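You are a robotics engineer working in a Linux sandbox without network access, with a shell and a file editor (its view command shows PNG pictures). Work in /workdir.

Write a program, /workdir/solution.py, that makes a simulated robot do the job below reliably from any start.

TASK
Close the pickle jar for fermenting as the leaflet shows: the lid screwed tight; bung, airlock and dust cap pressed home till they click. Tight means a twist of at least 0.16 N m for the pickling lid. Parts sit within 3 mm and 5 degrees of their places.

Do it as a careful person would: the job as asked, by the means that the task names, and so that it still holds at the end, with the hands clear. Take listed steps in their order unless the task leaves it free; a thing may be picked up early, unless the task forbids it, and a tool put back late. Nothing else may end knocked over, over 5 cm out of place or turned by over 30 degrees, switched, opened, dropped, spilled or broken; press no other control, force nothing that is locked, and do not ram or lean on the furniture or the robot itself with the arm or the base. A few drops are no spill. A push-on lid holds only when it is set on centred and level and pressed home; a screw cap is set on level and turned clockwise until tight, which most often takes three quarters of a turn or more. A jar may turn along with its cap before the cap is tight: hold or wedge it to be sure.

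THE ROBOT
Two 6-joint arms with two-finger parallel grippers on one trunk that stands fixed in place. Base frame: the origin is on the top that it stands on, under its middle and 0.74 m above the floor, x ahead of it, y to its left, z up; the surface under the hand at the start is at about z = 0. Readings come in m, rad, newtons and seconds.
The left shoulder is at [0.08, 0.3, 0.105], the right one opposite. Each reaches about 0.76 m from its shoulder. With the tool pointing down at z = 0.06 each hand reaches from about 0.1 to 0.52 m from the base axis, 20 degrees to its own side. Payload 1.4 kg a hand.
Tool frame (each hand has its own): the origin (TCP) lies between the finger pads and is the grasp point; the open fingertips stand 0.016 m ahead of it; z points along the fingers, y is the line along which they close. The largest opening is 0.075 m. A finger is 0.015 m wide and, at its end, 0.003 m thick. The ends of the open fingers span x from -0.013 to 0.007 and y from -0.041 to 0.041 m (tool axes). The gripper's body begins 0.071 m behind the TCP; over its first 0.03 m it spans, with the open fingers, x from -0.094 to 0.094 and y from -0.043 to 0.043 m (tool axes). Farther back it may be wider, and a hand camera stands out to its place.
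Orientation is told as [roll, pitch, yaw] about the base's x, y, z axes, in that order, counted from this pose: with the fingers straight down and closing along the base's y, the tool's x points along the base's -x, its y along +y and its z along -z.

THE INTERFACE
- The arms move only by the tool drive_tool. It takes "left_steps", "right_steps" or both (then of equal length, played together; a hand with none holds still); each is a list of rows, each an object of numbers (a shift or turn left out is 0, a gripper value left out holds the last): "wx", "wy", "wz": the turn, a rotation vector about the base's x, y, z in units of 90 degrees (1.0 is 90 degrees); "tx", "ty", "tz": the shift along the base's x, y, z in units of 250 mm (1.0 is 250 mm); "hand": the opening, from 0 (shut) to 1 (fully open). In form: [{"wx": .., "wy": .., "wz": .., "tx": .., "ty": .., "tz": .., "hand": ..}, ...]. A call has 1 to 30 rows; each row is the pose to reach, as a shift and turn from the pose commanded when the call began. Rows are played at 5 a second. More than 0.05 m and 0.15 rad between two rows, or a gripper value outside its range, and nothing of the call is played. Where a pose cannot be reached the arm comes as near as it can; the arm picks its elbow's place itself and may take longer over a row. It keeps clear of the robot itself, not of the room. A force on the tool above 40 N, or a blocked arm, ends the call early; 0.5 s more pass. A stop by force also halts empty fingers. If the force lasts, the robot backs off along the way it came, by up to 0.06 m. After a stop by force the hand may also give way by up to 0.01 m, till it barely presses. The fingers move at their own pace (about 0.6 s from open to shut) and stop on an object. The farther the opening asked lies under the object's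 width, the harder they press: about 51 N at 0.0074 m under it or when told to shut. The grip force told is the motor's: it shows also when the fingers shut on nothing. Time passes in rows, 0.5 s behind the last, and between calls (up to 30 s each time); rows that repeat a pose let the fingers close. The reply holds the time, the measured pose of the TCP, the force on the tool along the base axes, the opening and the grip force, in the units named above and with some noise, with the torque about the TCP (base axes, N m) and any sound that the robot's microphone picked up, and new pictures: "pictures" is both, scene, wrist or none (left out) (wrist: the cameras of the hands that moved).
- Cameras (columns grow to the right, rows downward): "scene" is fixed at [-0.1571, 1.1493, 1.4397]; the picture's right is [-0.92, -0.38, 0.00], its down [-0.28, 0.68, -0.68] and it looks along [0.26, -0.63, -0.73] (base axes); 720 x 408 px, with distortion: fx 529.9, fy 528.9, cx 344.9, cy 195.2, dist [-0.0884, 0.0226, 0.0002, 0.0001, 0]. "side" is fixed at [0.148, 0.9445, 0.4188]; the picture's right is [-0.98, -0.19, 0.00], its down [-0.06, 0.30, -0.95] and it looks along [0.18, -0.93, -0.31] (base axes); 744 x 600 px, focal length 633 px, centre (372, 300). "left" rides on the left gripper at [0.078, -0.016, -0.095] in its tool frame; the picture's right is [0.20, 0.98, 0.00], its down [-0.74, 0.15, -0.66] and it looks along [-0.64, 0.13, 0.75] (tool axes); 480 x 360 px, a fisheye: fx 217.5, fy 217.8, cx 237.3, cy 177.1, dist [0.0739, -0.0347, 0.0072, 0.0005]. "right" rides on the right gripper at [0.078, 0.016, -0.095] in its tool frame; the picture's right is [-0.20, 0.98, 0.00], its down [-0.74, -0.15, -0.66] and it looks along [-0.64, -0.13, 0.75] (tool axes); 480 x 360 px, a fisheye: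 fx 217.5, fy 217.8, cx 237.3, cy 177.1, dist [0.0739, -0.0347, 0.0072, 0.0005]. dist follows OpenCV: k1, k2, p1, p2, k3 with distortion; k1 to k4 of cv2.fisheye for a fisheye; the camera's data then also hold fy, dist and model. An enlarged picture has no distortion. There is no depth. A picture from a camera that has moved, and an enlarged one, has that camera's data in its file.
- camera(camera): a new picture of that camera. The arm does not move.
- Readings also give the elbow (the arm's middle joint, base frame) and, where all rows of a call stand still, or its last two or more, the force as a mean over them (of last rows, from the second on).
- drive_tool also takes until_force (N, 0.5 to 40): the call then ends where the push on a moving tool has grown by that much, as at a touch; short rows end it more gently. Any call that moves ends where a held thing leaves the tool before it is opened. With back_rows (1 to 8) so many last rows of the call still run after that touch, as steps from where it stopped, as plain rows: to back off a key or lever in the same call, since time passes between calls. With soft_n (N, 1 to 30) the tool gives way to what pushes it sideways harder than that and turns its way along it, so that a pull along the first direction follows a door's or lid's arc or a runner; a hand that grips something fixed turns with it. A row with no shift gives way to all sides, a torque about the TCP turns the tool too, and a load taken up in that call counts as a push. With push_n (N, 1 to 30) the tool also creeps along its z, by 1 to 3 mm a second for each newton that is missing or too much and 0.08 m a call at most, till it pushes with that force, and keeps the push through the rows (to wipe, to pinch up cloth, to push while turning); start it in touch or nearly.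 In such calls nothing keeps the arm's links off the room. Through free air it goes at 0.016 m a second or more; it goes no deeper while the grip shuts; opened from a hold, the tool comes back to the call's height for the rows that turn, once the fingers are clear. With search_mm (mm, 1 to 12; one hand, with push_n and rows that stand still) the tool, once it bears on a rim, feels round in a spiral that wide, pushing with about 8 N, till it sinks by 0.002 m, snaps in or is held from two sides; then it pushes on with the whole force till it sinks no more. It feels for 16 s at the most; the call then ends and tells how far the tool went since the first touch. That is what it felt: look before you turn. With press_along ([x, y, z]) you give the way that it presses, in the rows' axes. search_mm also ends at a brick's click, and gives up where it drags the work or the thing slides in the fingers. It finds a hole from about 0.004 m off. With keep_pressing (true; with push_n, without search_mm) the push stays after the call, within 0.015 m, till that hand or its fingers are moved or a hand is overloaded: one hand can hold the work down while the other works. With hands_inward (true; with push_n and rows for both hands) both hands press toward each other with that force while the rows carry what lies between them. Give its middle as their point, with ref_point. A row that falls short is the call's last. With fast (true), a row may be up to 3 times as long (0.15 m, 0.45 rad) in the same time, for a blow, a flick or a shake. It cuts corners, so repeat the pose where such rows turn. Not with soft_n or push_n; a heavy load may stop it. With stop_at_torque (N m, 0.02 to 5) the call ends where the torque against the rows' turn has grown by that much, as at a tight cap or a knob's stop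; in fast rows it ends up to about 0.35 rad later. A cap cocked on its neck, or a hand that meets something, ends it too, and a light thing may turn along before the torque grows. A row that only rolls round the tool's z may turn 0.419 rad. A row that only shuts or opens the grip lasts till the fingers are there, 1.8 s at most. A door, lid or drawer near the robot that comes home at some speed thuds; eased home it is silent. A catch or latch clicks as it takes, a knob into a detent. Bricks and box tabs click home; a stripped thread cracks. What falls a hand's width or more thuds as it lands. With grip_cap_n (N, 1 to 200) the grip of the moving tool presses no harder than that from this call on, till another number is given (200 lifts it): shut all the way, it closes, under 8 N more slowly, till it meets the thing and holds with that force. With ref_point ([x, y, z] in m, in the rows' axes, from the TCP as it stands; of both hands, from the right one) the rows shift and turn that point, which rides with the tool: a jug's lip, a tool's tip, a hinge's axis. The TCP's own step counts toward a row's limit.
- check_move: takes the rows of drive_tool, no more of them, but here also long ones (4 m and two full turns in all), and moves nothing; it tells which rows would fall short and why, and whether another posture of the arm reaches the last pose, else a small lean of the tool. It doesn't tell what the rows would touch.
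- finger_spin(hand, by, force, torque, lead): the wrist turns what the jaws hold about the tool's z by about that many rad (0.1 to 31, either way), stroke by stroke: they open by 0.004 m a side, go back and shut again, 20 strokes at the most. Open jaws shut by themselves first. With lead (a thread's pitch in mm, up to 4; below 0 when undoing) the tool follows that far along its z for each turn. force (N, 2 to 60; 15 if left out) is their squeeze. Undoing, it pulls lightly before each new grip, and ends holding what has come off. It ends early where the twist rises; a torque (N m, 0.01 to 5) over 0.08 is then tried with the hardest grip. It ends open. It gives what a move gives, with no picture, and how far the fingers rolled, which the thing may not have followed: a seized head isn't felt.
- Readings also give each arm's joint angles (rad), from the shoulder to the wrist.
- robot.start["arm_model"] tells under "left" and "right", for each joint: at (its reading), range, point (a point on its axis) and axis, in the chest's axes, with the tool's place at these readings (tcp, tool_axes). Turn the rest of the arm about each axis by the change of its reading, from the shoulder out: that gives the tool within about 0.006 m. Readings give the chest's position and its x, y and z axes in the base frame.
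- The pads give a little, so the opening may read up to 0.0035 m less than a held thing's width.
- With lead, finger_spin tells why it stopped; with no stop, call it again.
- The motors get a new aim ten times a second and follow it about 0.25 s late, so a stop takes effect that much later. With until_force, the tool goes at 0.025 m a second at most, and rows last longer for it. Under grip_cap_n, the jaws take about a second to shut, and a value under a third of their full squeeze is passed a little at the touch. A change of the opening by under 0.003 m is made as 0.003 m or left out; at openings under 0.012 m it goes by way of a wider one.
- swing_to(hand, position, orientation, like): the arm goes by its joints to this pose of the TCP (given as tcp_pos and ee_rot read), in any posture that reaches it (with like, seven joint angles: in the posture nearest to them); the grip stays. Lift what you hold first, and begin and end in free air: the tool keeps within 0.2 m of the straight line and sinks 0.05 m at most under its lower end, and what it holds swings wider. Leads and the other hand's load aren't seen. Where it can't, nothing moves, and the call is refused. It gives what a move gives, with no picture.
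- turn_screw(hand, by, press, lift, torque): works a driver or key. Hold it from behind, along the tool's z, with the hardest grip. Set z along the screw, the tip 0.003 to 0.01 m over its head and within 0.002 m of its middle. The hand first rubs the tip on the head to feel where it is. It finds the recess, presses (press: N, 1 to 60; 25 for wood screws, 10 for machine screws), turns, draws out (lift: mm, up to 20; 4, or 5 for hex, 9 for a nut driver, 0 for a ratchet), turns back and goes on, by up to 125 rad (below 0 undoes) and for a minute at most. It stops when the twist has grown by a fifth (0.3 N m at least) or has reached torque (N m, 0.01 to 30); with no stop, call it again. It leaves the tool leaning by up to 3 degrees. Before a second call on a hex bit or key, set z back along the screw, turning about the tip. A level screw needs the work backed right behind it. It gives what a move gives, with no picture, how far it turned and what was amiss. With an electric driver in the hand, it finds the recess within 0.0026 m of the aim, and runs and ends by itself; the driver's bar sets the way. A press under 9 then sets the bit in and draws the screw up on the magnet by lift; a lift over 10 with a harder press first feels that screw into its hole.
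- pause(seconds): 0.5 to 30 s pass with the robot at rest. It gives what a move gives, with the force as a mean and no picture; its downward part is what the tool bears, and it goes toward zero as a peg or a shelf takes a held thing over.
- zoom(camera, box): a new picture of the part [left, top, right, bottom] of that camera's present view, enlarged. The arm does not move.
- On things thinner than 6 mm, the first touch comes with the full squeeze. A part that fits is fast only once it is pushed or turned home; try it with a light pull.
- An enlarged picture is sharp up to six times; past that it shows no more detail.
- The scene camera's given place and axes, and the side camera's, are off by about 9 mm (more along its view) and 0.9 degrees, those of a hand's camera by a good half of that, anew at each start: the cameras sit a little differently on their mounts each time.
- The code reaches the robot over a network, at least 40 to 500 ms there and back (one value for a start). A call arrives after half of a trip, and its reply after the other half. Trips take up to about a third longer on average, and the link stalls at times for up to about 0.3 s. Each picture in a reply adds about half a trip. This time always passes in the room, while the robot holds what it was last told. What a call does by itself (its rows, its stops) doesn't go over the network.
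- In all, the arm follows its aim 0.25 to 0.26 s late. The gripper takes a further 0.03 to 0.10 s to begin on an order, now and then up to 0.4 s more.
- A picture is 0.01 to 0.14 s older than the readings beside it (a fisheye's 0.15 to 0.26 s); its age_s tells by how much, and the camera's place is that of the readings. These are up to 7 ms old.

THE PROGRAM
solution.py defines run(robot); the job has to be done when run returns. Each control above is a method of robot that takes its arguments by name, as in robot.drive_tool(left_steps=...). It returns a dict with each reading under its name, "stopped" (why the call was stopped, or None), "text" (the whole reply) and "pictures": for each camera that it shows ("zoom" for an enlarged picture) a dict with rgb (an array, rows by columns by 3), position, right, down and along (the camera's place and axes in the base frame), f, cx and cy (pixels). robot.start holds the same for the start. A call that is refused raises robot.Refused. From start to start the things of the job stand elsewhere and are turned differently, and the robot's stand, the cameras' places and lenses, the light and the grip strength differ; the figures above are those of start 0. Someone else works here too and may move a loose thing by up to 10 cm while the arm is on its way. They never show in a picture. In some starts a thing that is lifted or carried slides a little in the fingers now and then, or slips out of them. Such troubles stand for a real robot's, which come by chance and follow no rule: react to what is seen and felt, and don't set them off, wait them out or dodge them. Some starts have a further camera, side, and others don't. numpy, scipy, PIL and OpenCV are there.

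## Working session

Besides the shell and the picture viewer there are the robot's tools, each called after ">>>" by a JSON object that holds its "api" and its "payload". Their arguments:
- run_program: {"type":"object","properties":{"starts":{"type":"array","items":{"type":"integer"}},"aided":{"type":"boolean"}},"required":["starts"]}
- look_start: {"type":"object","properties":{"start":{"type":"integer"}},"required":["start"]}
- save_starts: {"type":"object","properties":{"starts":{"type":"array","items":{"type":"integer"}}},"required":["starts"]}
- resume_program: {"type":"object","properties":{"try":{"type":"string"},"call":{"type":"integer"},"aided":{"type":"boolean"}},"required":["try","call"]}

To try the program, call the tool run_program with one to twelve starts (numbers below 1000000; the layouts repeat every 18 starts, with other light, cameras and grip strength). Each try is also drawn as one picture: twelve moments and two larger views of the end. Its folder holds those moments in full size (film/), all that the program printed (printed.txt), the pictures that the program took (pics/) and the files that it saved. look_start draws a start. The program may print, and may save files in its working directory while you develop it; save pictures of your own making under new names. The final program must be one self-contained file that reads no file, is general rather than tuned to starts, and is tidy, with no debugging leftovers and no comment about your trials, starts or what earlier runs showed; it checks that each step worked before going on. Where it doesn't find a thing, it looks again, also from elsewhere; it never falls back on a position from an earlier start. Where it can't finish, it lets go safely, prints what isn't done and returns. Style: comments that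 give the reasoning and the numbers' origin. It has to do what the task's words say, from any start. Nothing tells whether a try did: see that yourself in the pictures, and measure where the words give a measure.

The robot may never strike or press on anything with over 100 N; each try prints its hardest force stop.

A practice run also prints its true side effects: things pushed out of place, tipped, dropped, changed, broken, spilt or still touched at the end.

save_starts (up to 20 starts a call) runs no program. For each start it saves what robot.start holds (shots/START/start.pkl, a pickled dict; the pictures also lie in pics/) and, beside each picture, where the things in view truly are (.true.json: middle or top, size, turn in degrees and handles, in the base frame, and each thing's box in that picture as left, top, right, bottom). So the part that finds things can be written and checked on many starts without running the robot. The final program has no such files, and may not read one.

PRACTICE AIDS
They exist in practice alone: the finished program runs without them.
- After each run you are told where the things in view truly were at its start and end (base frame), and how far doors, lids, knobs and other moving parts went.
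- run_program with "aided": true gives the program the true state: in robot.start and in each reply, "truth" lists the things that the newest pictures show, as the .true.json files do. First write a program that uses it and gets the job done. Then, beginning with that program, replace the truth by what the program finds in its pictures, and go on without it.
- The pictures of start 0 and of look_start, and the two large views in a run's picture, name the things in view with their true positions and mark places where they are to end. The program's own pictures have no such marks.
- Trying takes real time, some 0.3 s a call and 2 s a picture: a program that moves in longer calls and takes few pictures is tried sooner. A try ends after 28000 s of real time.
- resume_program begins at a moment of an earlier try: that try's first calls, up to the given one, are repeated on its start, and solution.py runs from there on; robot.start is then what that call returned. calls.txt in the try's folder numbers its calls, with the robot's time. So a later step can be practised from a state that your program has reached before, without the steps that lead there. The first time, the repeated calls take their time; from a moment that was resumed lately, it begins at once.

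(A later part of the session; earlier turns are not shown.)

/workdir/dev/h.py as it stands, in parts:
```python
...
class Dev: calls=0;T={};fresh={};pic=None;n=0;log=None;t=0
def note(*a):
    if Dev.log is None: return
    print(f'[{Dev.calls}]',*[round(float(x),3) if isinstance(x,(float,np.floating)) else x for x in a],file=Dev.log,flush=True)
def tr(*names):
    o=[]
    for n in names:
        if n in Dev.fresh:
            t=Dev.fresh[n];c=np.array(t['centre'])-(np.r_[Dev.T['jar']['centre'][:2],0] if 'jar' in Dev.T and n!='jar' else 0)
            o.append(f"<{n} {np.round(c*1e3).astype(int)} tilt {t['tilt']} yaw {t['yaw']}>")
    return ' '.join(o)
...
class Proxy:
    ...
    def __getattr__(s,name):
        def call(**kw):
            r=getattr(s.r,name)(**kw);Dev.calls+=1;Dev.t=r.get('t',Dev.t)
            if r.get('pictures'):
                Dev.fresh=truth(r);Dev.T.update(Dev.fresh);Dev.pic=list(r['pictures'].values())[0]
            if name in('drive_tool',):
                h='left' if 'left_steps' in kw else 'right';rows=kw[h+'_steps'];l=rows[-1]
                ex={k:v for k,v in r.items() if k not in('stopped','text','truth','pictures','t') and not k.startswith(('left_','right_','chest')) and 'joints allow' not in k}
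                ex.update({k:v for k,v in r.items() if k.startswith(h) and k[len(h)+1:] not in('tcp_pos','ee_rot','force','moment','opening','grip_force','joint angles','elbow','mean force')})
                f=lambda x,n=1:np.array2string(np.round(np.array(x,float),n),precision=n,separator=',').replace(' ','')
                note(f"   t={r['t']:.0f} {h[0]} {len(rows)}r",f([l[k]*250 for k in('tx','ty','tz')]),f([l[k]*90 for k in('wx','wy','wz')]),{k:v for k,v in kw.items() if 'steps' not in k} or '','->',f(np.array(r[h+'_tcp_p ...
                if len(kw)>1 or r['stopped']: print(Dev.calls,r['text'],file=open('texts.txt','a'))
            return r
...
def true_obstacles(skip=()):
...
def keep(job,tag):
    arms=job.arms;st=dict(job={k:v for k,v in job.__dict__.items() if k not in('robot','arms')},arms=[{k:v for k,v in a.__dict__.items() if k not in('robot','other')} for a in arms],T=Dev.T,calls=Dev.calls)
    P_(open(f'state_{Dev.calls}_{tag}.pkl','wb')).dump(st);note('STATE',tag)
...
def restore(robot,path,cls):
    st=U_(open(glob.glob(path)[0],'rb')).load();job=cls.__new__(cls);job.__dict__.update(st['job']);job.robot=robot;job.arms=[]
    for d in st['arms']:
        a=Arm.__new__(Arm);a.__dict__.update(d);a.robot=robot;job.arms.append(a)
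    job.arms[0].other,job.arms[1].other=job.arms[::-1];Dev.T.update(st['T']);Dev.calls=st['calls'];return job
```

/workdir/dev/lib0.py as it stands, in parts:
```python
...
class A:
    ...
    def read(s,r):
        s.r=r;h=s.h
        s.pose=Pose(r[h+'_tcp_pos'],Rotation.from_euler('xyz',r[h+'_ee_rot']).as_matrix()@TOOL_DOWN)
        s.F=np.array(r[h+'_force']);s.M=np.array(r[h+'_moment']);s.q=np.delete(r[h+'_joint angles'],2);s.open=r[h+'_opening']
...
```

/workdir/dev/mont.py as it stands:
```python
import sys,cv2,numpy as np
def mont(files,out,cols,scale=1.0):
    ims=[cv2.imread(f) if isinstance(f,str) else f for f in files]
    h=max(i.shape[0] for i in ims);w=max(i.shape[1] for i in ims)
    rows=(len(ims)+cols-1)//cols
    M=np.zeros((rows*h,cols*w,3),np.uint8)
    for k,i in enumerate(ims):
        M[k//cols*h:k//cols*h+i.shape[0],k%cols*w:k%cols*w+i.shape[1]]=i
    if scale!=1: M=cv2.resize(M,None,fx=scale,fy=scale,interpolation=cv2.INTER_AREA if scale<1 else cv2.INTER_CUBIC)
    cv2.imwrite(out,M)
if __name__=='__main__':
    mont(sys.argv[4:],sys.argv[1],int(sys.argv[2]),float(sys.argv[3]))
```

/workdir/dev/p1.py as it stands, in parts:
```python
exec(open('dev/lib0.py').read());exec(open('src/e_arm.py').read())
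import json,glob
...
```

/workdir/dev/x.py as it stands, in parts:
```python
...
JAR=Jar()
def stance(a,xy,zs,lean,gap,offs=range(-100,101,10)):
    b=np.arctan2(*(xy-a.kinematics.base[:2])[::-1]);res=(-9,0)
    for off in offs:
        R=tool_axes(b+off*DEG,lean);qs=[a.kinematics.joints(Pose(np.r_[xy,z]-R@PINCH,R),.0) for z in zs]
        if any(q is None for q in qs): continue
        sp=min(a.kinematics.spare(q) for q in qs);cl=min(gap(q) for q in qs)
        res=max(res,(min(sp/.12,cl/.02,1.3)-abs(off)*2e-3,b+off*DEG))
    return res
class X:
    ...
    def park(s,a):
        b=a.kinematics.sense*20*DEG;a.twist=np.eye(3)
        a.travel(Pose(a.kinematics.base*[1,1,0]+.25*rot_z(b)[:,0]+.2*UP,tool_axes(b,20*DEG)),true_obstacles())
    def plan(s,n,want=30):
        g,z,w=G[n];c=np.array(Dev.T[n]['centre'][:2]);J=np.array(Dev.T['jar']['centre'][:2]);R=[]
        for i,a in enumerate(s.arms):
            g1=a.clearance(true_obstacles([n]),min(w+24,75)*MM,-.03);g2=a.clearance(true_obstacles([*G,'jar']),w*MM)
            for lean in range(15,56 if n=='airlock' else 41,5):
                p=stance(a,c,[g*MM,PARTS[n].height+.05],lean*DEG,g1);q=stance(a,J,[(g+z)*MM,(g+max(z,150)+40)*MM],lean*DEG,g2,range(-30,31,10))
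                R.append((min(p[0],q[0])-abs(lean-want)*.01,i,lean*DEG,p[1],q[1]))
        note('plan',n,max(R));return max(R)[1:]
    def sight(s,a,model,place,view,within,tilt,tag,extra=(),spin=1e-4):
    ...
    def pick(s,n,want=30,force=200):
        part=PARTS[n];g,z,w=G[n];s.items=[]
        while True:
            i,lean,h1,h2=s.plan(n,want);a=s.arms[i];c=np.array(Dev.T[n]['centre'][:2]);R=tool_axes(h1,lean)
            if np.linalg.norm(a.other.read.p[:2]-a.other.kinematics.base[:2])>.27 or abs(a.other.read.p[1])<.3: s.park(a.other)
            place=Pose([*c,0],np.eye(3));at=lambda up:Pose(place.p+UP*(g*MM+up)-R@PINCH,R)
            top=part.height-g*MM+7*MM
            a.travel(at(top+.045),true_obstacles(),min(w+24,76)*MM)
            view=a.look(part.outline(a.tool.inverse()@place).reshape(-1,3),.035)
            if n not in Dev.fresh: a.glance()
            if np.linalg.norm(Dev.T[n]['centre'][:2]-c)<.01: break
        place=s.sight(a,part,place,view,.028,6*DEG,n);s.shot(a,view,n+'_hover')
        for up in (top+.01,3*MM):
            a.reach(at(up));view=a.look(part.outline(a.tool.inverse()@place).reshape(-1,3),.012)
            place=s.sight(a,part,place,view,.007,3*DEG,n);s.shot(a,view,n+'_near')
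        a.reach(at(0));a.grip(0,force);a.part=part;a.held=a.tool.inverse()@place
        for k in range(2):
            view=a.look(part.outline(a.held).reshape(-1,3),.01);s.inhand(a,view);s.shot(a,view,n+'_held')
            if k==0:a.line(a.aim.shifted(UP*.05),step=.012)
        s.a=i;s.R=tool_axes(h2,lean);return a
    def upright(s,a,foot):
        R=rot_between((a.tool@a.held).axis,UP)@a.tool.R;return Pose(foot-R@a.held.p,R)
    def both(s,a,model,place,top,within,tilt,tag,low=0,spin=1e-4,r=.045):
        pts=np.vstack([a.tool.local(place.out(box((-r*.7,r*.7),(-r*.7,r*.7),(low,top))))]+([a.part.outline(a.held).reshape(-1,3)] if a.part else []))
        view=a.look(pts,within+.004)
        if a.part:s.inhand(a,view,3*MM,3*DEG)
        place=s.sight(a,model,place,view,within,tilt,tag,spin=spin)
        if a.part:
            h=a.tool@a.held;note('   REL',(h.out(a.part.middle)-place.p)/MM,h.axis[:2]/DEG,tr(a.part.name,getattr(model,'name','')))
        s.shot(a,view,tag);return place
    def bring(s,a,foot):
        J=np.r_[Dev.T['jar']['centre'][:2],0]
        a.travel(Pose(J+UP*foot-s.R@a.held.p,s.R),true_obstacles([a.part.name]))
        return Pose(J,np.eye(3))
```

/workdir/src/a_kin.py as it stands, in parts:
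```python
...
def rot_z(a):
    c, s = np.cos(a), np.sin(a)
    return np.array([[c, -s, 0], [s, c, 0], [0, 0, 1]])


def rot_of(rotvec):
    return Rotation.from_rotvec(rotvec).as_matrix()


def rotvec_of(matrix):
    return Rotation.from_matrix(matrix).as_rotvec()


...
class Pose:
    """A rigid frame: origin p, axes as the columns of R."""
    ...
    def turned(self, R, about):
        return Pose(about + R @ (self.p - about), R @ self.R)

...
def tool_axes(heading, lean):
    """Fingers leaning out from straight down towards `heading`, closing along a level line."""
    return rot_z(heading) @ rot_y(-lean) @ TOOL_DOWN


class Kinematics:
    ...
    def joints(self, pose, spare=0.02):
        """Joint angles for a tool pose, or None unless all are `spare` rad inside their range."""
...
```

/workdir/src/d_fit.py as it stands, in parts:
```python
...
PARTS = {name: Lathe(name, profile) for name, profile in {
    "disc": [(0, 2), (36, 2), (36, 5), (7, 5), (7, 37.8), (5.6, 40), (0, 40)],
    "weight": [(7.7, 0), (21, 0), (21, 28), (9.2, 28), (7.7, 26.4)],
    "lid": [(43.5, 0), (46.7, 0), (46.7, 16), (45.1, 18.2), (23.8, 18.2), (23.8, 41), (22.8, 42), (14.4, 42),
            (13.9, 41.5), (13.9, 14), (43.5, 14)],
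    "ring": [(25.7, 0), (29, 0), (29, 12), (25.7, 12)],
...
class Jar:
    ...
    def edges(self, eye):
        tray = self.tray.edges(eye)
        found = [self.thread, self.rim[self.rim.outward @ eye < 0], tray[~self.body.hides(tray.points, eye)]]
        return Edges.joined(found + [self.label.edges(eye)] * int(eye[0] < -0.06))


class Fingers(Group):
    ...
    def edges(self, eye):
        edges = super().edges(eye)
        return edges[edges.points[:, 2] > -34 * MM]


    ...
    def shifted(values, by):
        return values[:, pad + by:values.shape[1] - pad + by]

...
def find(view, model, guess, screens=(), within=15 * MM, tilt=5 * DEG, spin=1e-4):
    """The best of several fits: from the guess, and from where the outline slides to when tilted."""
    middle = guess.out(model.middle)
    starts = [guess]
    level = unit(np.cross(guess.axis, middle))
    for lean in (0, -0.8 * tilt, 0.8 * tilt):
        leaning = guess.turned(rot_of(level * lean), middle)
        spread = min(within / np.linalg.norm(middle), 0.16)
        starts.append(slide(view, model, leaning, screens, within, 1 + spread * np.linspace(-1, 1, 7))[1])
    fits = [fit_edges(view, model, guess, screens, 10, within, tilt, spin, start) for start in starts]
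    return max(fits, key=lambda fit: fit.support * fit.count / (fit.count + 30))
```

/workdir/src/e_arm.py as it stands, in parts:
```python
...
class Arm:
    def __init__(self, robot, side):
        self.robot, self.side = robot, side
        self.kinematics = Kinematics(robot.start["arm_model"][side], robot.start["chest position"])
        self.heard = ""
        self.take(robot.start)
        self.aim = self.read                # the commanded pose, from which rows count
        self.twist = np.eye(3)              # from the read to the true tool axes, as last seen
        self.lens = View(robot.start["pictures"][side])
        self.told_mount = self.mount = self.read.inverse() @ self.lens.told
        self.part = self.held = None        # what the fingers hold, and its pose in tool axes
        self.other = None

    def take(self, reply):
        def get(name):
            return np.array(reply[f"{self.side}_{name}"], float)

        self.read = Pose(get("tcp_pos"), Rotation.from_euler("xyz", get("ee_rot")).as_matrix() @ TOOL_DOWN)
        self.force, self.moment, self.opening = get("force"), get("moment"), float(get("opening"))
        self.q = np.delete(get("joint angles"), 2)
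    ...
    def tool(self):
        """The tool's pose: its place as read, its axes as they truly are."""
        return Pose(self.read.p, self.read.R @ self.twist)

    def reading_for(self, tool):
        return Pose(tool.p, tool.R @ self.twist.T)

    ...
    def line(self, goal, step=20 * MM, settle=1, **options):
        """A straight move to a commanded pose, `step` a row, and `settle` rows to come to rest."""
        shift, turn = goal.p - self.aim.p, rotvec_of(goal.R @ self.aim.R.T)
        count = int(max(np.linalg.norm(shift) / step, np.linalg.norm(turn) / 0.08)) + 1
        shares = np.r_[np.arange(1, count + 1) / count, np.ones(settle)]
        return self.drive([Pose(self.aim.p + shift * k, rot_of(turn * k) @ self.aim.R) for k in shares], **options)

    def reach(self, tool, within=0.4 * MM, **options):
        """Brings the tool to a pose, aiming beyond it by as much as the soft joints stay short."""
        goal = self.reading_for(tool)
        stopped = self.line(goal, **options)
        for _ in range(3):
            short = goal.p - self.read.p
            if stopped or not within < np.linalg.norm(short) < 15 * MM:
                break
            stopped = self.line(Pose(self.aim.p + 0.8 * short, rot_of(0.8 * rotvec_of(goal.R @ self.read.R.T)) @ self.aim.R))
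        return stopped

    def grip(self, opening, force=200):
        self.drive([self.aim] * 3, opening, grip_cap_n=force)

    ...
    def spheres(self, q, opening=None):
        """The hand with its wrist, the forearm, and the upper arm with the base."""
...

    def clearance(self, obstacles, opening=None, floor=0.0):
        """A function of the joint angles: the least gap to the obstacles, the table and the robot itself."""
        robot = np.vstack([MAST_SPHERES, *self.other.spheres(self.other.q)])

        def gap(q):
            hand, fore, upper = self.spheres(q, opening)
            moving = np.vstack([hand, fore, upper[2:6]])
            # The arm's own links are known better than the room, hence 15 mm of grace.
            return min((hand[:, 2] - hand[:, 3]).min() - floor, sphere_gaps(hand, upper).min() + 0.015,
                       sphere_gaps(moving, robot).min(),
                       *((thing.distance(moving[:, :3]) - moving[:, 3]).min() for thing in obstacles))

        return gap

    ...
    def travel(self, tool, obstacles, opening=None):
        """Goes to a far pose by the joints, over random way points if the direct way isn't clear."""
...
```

View /workdir/dev/m1.png

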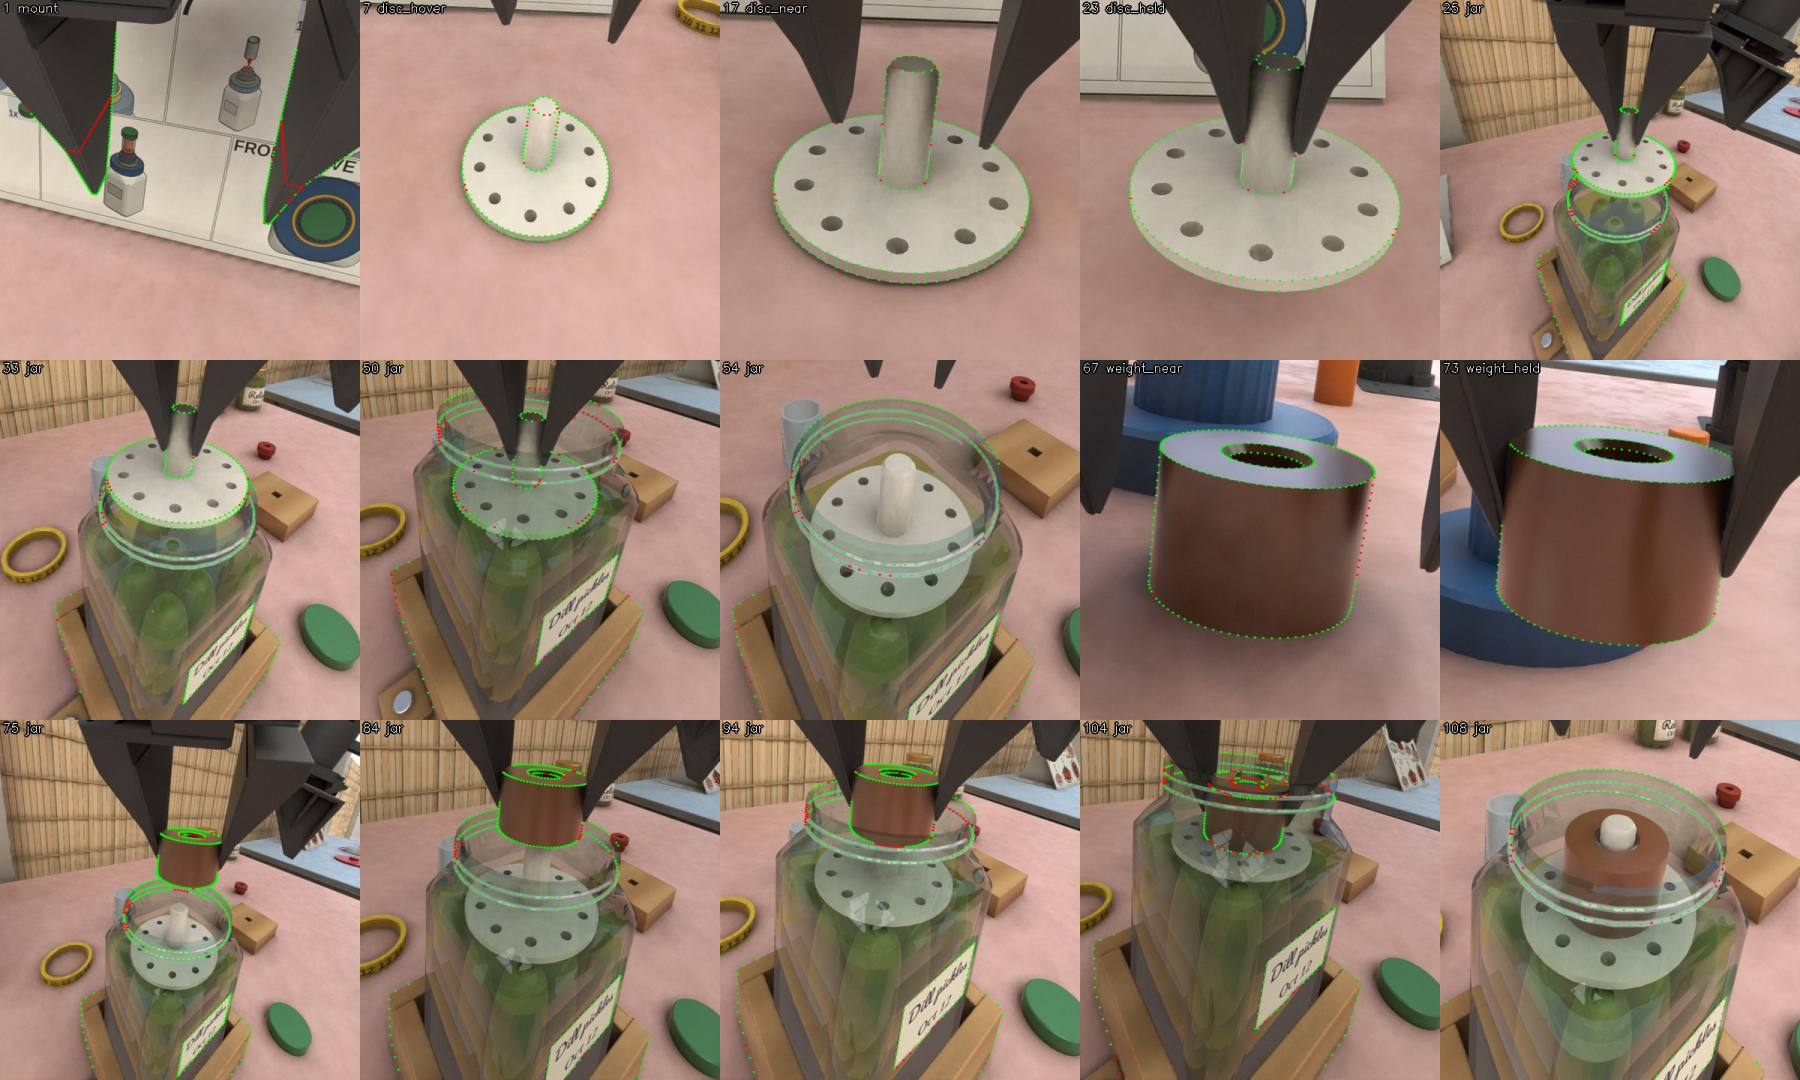

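```bash
cd /workdir; sed -i "s/'elbow','mean force')})/'elbow','mean force') and 'joints allow' not in k})/" dev/h.py; grep -A12 "plan weight" runs/006_start5/log.txt | sed 's/"[a-z]* joints allow[^]]*]//' | cut -c1-520; grep -E "REL|twist" runs/006_start4/log.txt | cut -c1-150 | sed -n '1,50p' | awk 'NR%3!=0'
```

```text
[59] plan weight (np.float64(-1.8772153371195939), 1, 0.6981317007977318, np.float64(1.8123502143918713), np.float64(0.7678561033400458))
[59] travel 0 [np.float64(0.085), np.float64(0.085)]
[60]    t=63 l 3r [0.,0.,0.] [0.,0.,0.]  -> [295.,215.6,199.8] F [0.1,0.2,-0.4] M [0.,-0.04,0.] o 75.0 0.1  {}
[60] travel 0 [np.float64(0.028), np.float64(-0.037)]
[61]    t=65 r 11r [-37.1,229.1,-122.3] [10.,-2.5,59.9]  -> [335.4,122.3,128.1] F [2.2,-11.2,14.1] M [-1.17,0.48,0.34] o 64.8 0.1  {'right hand out of reach, approached as far as the arm can': 'row 7 (row 7: the arm would meet the other arm; short by 0.01 m and 0.035 rad)', }
[62] weight sup 0.868 224 moved [ 3.484 -3.487  0.449] 1.014 at [308.97  211.966  -2.82 ] twist [ 0.093 -0.379 -0.055]
[63]    t=66 r 3r [-2.,1.,-37.8] [-0.6,0.8,0.2]  -> [335.4,122.2,128.1] F [1.5,-10.7,13.6] M [-1.13,0.5,0.33] o 64.8 0.1  {'right hand out of reach, approached as far as the arm can': 'row 1 (row 1: the arm would meet the other arm; short by 0.019 m and 0.017 rad)', }
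[64] weight sup 0.87 224 moved [-0.27   0.688 -0.156] 0.123 at [309.386 211.711  -2.353] twist [ 0.126 -0.262 -0.074]
[65]    t=68 r 3r [0.4,-0.3,-26.5] [0.1,0.1,0.]  -> [335.5,122.2,128.] F [1.6,-11.3,14.4] M [-1.1,0.5,0.38] o 64.8 0.0  {'right hand out of reach, approached as far as the arm can': 'row 1 (row 1: the arm would meet the other arm; short by 0.013 m and 0.0 rad)', }
[66] weight sup 0.863 224 moved [-0.037 -0.032 -0.138] 0.014 at [309.411 211.588  -2.332] twist [ 0.133 -0.274 -0.078]
[67]    t=69 r 2r [0.,-0.1,-3.] [-0.,0.,0.]  -> [335.5,122.2,127.9] F [2.1,-10.2,14.5] M [-1.11,0.49,0.36] o 64.8 0.0  {'right hand out of reach, approached as far as the arm can': 'row 1 (row 1: the arm would meet the other arm; short by 0.003 m and 0.0 rad)', }
[68]    t=70 r 3r [0.,0.,0.] [0.,0.,0.] {'grip_cap_n': 200} -> [334.,121.6,126.7] F [1.7,-5.5,18.] M [-1.94,0.35,0.4] o 0.0 39.9  {}
[69] held weight sup 0.872 224 moved [-0.973  1.662  0.422] [-0.176 -0.155  0.104] axis [ 0.04  -0.026] <weight [-39 231  14] tilt 0 yaw -37.0>
[7] disc sup 0.611 168 moved [-0.957  7.398  6.214] 1.86 at [412.929 250.151   5.461] twist [ 1.148  1.223 -0.803]
[12] disc sup 0.958 167 moved [ 1.452 -0.542 -2.745] 2.071 at [408.446 251.621   5.342] twist [ 1.373  3.28  -0.907]
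[25] jar sup 0.86 150 moved [-6.93   9.129  2.941] 1.0 at [400.785 -26.166   8.731] twist [ 0.871  3.924 -0.537]
[25]    REL [ -1.206   7.281 207.754] [-0.189 -0.897] <disc [ -2   8 208] tilt 1 yaw -50.0> <jar [400 -20  86] tilt 0 yaw -90.0>
[30]    REL [  0.305   0.699 193.325] [0.236 0.144] <disc [  0   1 194] tilt 0 yaw -50.0> <jar [400 -20  86] tilt 0 yaw -90.0>
[35] jar sup 0.857 119 moved [0.441 0.334 0.205] 0.07 at [400.485 -26.89    9.519] twist [ 0.899  4.034 -0.627]
[40] jar sup 0.827 117 moved [-0.741 -0.195 -0.26 ] 0.042 at [399.833 -27.384   9.481] twist [ 0.925  3.994 -0.614]
[40]    REL [  0.276   0.536 188.803] [-0.261 -0.108] <disc [  0   1 189] tilt 0 yaw -49.0> <jar [400 -20  86] tilt 0 yaw -90.0>
[45]    REL [ -1.161   0.272 170.661] [-0.176  0.124] <disc [ -2   0 171] tilt 0 yaw -50.0> <jar [400 -20  86] tilt 0 yaw -90.0>
[50] jar sup 0.863 200 moved [1.329 0.519 0.462] 0.028 at [401.315 -26.899   9.177] twist [ 0.83   3.964 -0.571]
[55] jar sup 0.815 196 moved [-0.249  0.096 -0.123] 0.032 at [401.091 -27.037   9.326] twist [ 0.848  3.983 -0.588]
[55]    REL [  0.169   0.757 140.062] [-0.141  0.237] <disc [  0   1 140] tilt 0 yaw -50.0> <jar [400 -20  86] tilt 0 yaw -90.0>
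[59] jar sup 0.874 182 moved [ 0.471 -0.127  0.266] 0.371 at [400.39  -26.648   9.268] twist [ 0.86   3.986 -0.611]
[62] weight sup 0.848 223 moved [-10.544  11.339   7.512] 0.44 at [154.392  27.123   9.342] twist [ 0.541  4.008 -0.291]
[68] weight sup 0.862 215 moved [-0.532 -0.064  0.171] 0.044 at [153.744  25.568   9.601] twist [ 0.368  4.086 -0.209]
[76] jar sup 0.899 198 moved [-6.044  8.321  1.243] 0.369 at [400.023 -26.934   8.102] twist [ 0.664  4.02  -0.421]
[81] jar sup 0.894 179 moved [-0.707  0.549  0.228] 0.027 at [399.963 -27.732   8.617] twist [ 0.713  4.013 -0.391]
[81]    REL [ -1.415   0.632 187.146] [ 0.014 -0.079] <weight [ -2   1 187] tilt 0 yaw 168.0> <jar [400 -20  86] tilt 0 yaw -90.0>
[86]    REL [ -0.759  -0.716 181.831] [-0.184 -0.036] <weight [ -1  -1 182] tilt 0 yaw 167.0> <jar [400 -20  86] tilt 0 yaw -90.0>
[91] jar sup 0.916 179 moved [-0.888 -0.028  0.034] 0.076 at [400.354 -27.669   8.469] twist [ 0.674  4.023 -0.375]
[96] jar sup 0.89 169 moved [-0.027  0.047 -0.172] 0.076 at [400.263 -27.643   8.578] twist [ 0.676  3.947 -0.382]
[96]    REL [ -0.388  -0.247 164.25 ] [-0.029  0.131] <weight [ -1   0 164] tilt 0 yaw 168.0> <jar [400 -20  86] tilt 0 yaw -90.0>
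[101]    REL [ -0.984   0.227 149.126] [0.003 0.06 ] <weight [ -1   0 149] tilt 0 yaw 168.0> <jar [400 -20  86] tilt 0 yaw -90.0>
[106] jar sup 0.856 188 moved [ 0.186 -0.261  0.185] 0.087 at [400.873 -27.737   8.077] twist [ 0.659  3.848 -0.369]
[108] jar sup 0.658 147 moved [ 0.679  0.124 -0.708] 0.287 at [400.813 -26.886   8.353] twist [ 0.699  3.567 -0.413]
[110] jar sup 0.922 205 moved [-0.587 -0.041  0.254] 0.433 at [400.186 -27.115   8.276] twist [ 0.728  3.999 -0.42 ]
```

```bash
cd /workdir; cat > dev/t.py <<'EOF'
exec(open('/workdir/dev/x.py').read())
s=restore(None,'runs/006_start5/state_*disc_done.pkl',X)
for n,t in Dev.T.items(): print(n,t['centre'],t['size'],t['foot_top_z'])
a=s.arms[0];c=np.array(Dev.T['weight']['centre'][:2]);J=np.array([.35,-.02])
print(stance(a,c,[.015,.078],25*DEG,a.clearance(true_obstacles(['weight']),.066,-.03)),stance(a,J,[.14,.205],25*DEG,a.clearance(true_obstacles([*G,'jar']),.042)))
EOF
python3 dev/t.py; grep -B3 -A3 "plan weight" runs/006_start5/log.txt | cut -c1-200 | head -20
```

```text
disc [0.35, -0.02, 0.14] [0.072, 0.072, 0.04] [0.12, 0.16]
weight [0.311, 0.211, 0.014] [0.042, 0.04, 0.028] [0.0, 0.028]
ring [0.542, -0.036, 0.006] [0.058, 0.057, 0.012] [0.0, 0.012]
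bell [0.319, -0.175, 0.017] [0.024, 0.024, 0.033] [0.0, 0.033]
lid [0.327, 0.375, 0.021] [0.095, 0.095, 0.042] [0.0, 0.042]
bung [0.494, -0.36, 0.013] [0.033, 0.031, 0.026] [0.0, 0.026]
airlock [0.272, -0.336, 0.038] [0.036, 0.036, 0.076] [0.0, 0.076]
cap [0.348, -0.417, 0.007] [0.044, 0.044, 0.013] [0.0, 0.013]
block [0.39, -0.24, 0.014] [0.08, 0.08, 0.028] [0.0, 0.028]
leaflet [0.628, 0.302, 0.133] [0.42, 0.193, 0.265] [0.0, 0.265]
jar [0.35, -0.02, 0.086] [0.092, 0.092, 0.155] [0.008, 0.163]
can [0.67, -0.55, 0.059] [0.078, 0.074, 0.118] [0.0, 0.118]
(1.3, np.float64(-0.3407506429980332)) (np.float64(-2.619796914134608), np.float64(-0.31094012221516976))
[59] jar sup 0.842 202 moved [-0.139  0.114 -0.249] 0.173 at [353.207 -22.669  -1.915] twist [-0.698  0.058  0.405]
[59] <disc [  0   0 140] tilt 0 yaw -109.0> <weight [-39 231  14] tilt 0 yaw -37.0>
[59] STATE disc_done
[59] plan weight (np.float64(-1.8772153371195939), 1, 0.6981317007977318, np.float64(1.8123502143918713), np.float64(0.7678561033400458))
[59] travel 0 [np.float64(0.085), np.float64(0.085)]
[60]    t=63 l 3r [0.,0.,0.] [0.,0.,0.]  -> [295.,215.6,199.8] F [0.1,0.2,-0.4] M [0.,-0.04,0.] o 75.0 0.1  {"left joints allow a turn about the tool's z of": [2.094, -2.094]}
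[60] travel 0 [np.float64(0.028), np.float64(-0.037)]
```

```bash
cd /workdir; python3 - <<'EOF'
s=open('src/e_arm.py').read()
s=s.replace('''        self.other = None
''','''        self.other = None
        # At rest the hand is out to its own side, above the tallest part.
        self.rest = self.stretched(np.sign(self.kinematics.base[1]) * 35 * DEG, 0.25, 0.19, 15 * DEG)

    def stretched(self, bearing, reach, height, lean):
        foot = self.kinematics.base * [1, 1, 0]
        return Pose(foot + reach * rot_z(bearing)[:, 0] + height * UP, tool_axes(bearing, lean))
''')
s=s.replace('''    def clearance(self, obstacles, opening=None, floor=0.0):''','''    def clearance(self, obstacles, opening=None, floor=0.0, other_at_rest=False):''')
s=s.replace('''        robot = np.vstack([MAST_SPHERES, *self.other.spheres(self.other.q)])
''','''        other = self.other
        robot = np.vstack([MAST_SPHERES, *other.spheres(other.kinematics.joints(other.rest) if other_at_rest else other.q)])
''')
s=s.replace("def reach(self, tool, within=0.4 * MM","def reach(self, tool, within=0.9 * MM").replace("for _ in range(3):\n            short","for _ in range(2):\n            short").replace("self.aim.p + 0.8 * short, rot_of(0.8 *","self.aim.p + 0.7 * short, rot_of(0.7 *")
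open('src/e_arm.py','w').write(s)
s=open('src/d_fit.py').read()
s=s.replace('''        return edges[edges.points[:, 2] > -34 * MM]''','''        return edges[(edges.points[:, 2] > -34 * MM) & (np.abs(edges.points[:, 2] - MM * self.KINK[0][2]) > 1e-6)]''')
open('src/d_fit.py','w').write(s)
s=open('dev/x.py').read()
a=s.index("        b=a.kinematics.sense*20");b=s.index("    def plan")
s=s[:a]+"        if np.linalg.norm(a.read.p-a.rest.p)>.01: a.travel(a.rest,true_obstacles())\n"+s[b:]
s=s.replace("min(w+24,75)*MM,-.03)","min(w+24,75)*MM,-.03,True)").replace("w*MM)\n            for lean","w*MM,0,True)\n            for lean")
s=s.replace("if np.linalg.norm(a.other.read.p[:2]-a.other.kinematics.base[:2])>.27 or abs(a.other.read.p[1])<.3: s.park(a.other)","s.park(a.other)")
s=s.replace("note('plan',n,max(R));","note('plan',n,np.round(max(R),2));assert max(R)[0]>0;")
open('dev/x.py','w').write(s)
EOF
cat > solution.py <<'EOF'
exec(open('/workdir/dev/x.py').read())
def run(robot):
    robot=Proxy(robot);s=X(robot);n='lid';L=PARTS[n]
    a=s.pick(n,35);keep(s,n+'_picked')
    jar=s.bring(a,.195)
    jar=s.both(a,JAR,jar,.163,.025,6*DEG,'jar',.06,5*DEG)
    for z in (.175,.167):
        a.reach(s.upright(a,jar.p+UP*z),step=.005);jar=s.both(a,JAR,jar,.163,.005,2*DEG,'jar',.06,2*DEG)
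    keep(s,'lid_over')
    a.line(a.aim.shifted(-UP*.025),step=.002,until_force=5)
    jar=s.both(a,JAR,jar,.163,.005,2*DEG,'jar',.06,2*DEG)
    a.line(a.aim)
    grasp=a.held;place=a.tool@a.held
    a.grip(.075);a.part=None
    place=s.both(a,L,place,.042,.005,2*DEG,'lid');note(tr('lid','jar'))
    keep(s,'lid_set')
    base=a.tool;c=place.p.copy()
    for h in (0,20,40,60,40,20,0,-20,-40,-60,-40,0):
        T=base.shifted(place.p-c).turned(rot_z(h*DEG),place.p)
        if a.kinematics.joints(a.reading_for(T),.03) is None: note('no',h);continue
        a.reach(T);place=s.both(a,L,place,.042,.005,2*DEG,f'lid{h}');note('HEAD',h,place.p/MM,rotvec_of(a.twist)/DEG,a.q)
EOF
```

```text
(no output)
```

>>> {"api": "run_program", "payload": {"starts": [0,4,5], "aided": true}}

```text
start 0: the program ran to its end; ended at 98 s after 75 calls; force stops 0; side effects: none; picture: runs/007_start0/film.png
truly, at the start (base frame, m): pressing disc middle [0.39, 0.095, 0.02], turned -143.0 degrees; stoneware weight middle [0.457, 0.36, 0.014], turned -89.0 degrees; day ring middle [0.261, 0.198, 0.006], turned 167.0 degrees; airlock bell middle [0.259, -0.182, 0.017], turned -38.0 degrees; pickling lid middle [0.168, 0.085, 0.021], turned -165.0 degrees; rubber bung middle [0.533, -0.233, 0.013], turned -75.0 degrees; airlock middle [0.225, -0.331, 0.038], turned 50.0 degrees; dust cap middle [0.323, -0.414, 0.007], turned 67.0 degrees; airlock block middle [0.39, -0.29, 0.014], turned -90.0 degrees; pickle jar middle [0.35, -0.07, 0.086], turned -90.0 degrees; pickling leaflet middle [0.66, 0.245, 0.133], turned -92.0 degrees; canning jar middle [0.7, -0.49, 0.059], turned -76.0 degrees; canning jar middle [0.67, -0.6, 0.059], turned -101.0 degrees
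truly, at the end (base frame, m): pressing disc middle [0.39, 0.095, 0.02], turned -143.0 degrees; stoneware weight middle [0.457, 0.36, 0.014], turned -89.0 degrees; day ring middle [0.261, 0.198, 0.006], turned 167.0 degrees; airlock bell middle [0.259, -0.182, 0.017], turned -38.0 degrees; pickling lid middle [0.35, -0.07, 0.176], turned 159.0 degrees; rubber bung middle [0.533, -0.233, 0.013], turned -75.0 degrees; airlock middle [0.225, -0.331, 0.038], turned 50.0 degrees; dust cap middle [0.323, -0.414, 0.007], turned 67.0 degrees; pickle jar middle [0.35, -0.07, 0.086], turned -90.0 degrees; airlock block middle [0.39, -0.29, 0.014], turned -90.0 degrees

start 4: the program ran to its end; ended at 90 s after 63 calls; force stops 0; side effects: pj lid is still touched; picture: runs/007_start4/film.png
truly, at the start (base frame, m): pressing disc middle [0.407, 0.252, 0.02], turned -14.0 degrees; stoneware weight middle [0.157, 0.041, 0.014], turned 141.0 degrees; day ring middle [0.337, 0.373, 0.006], turned -106.0 degrees; airlock bell middle [0.454, -0.14, 0.017], turned 133.0 degrees; pickling lid middle [0.49, 0.127, 0.021], turned 107.0 degrees; rubber bung middle [0.288, 0.083, 0.013], turned 41.0 degrees; airlock middle [0.323, -0.452, 0.038], turned -153.0 degrees; dust cap middle [0.338, -0.383, 0.007], turned -2.0 degrees; airlock block middle [0.44, -0.24, 0.014], turned -90.0 degrees; pickle jar middle [0.4, -0.02, 0.086], turned -90.0 degrees; pickling leaflet middle [0.694, 0.271, 0.133], turned -91.0 degrees; canning jar middle [0.75, -0.44, 0.059], turned -76.0 degrees; canning jar middle [0.72, -0.55, 0.059], turned -101.0 degrees
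truly, at the end (base frame, m): pressing disc middle [0.407, 0.252, 0.02], turned -14.0 degrees; stoneware weight middle [0.157, 0.041, 0.014], turned 141.0 degrees; day ring middle [0.337, 0.373, 0.006], turned -106.0 degrees; airlock bell middle [0.454, -0.14, 0.017], turned 133.0 degrees; pickling lid middle [0.4, -0.021, 0.177], turned 119.0 degrees; rubber bung middle [0.288, 0.083, 0.013], turned 41.0 degrees; airlock middle [0.323, -0.452, 0.038], turned -153.0 degrees; dust cap middle [0.338, -0.383, 0.007], turned -2.0 degrees; pickle jar middle [0.4, -0.02, 0.086], turned -90.0 degrees; airlock block middle [0.44, -0.24, 0.014], turned -90.0 degrees; pickling leaflet middle [0.694, 0.271, 0.133], turned -91.0 degrees

start 5: the program ran to its end; ended at 69 s after 64 calls; force stops 0; side effects: none; picture: runs/007_start5/film.png
truly, at the start (base frame, m): pressing disc middle [0.221, 0.081, 0.02], turned -86.0 degrees; stoneware weight middle [0.311, 0.211, 0.014], turned -37.0 degrees; day ring middle [0.542, -0.036, 0.006], turned 164.0 degrees; airlock bell middle [0.319, -0.175, 0.017], turned 91.0 degrees; pickling lid middle [0.327, 0.375, 0.021], turned -76.0 degrees; rubber bung middle [0.494, -0.36, 0.013], turned -32.0 degrees; airlock middle [0.272, -0.336, 0.038], turned 146.0 degrees; dust cap middle [0.348, -0.417, 0.007], turned -170.0 degrees; airlock block middle [0.39, -0.24, 0.014], turned -90.0 degrees; pickling leaflet middle [0.628, 0.302, 0.133], turned -89.0 degrees; pickle jar middle [0.35, -0.02, 0.086], turned -90.0 degrees; canning jar middle [0.7, -0.44, 0.059], turned -76.0 degrees; canning jar middle [0.67, -0.55, 0.059], turned -101.0 degrees
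truly, at the end (base frame, m): pressing disc middle [0.221, 0.081, 0.02], turned -86.0 degrees; stoneware weight middle [0.311, 0.211, 0.014], turned -37.0 degrees; day ring middle [0.542, -0.036, 0.006], turned 164.0 degrees; airlock bell middle [0.319, -0.175, 0.017], turned 91.0 degrees; pickling lid middle [0.35, -0.02, 0.176], turned -140.0 degrees; rubber bung middle [0.494, -0.36, 0.013], turned -32.0 degrees; airlock middle [0.272, -0.336, 0.038], turned 146.0 degrees; dust cap middle [0.348, -0.417, 0.007], turned -170.0 degrees; pickle jar middle [0.35, -0.02, 0.086], turned -90.0 degrees; airlock block middle [0.39, -0.24, 0.014], turned -90.0 degrees; pickling leaflet middle [0.628, 0.302, 0.133], turned -89.0 degrees; canning jar middle [0.67, -0.55, 0.059], turned -101.0 degrees
```

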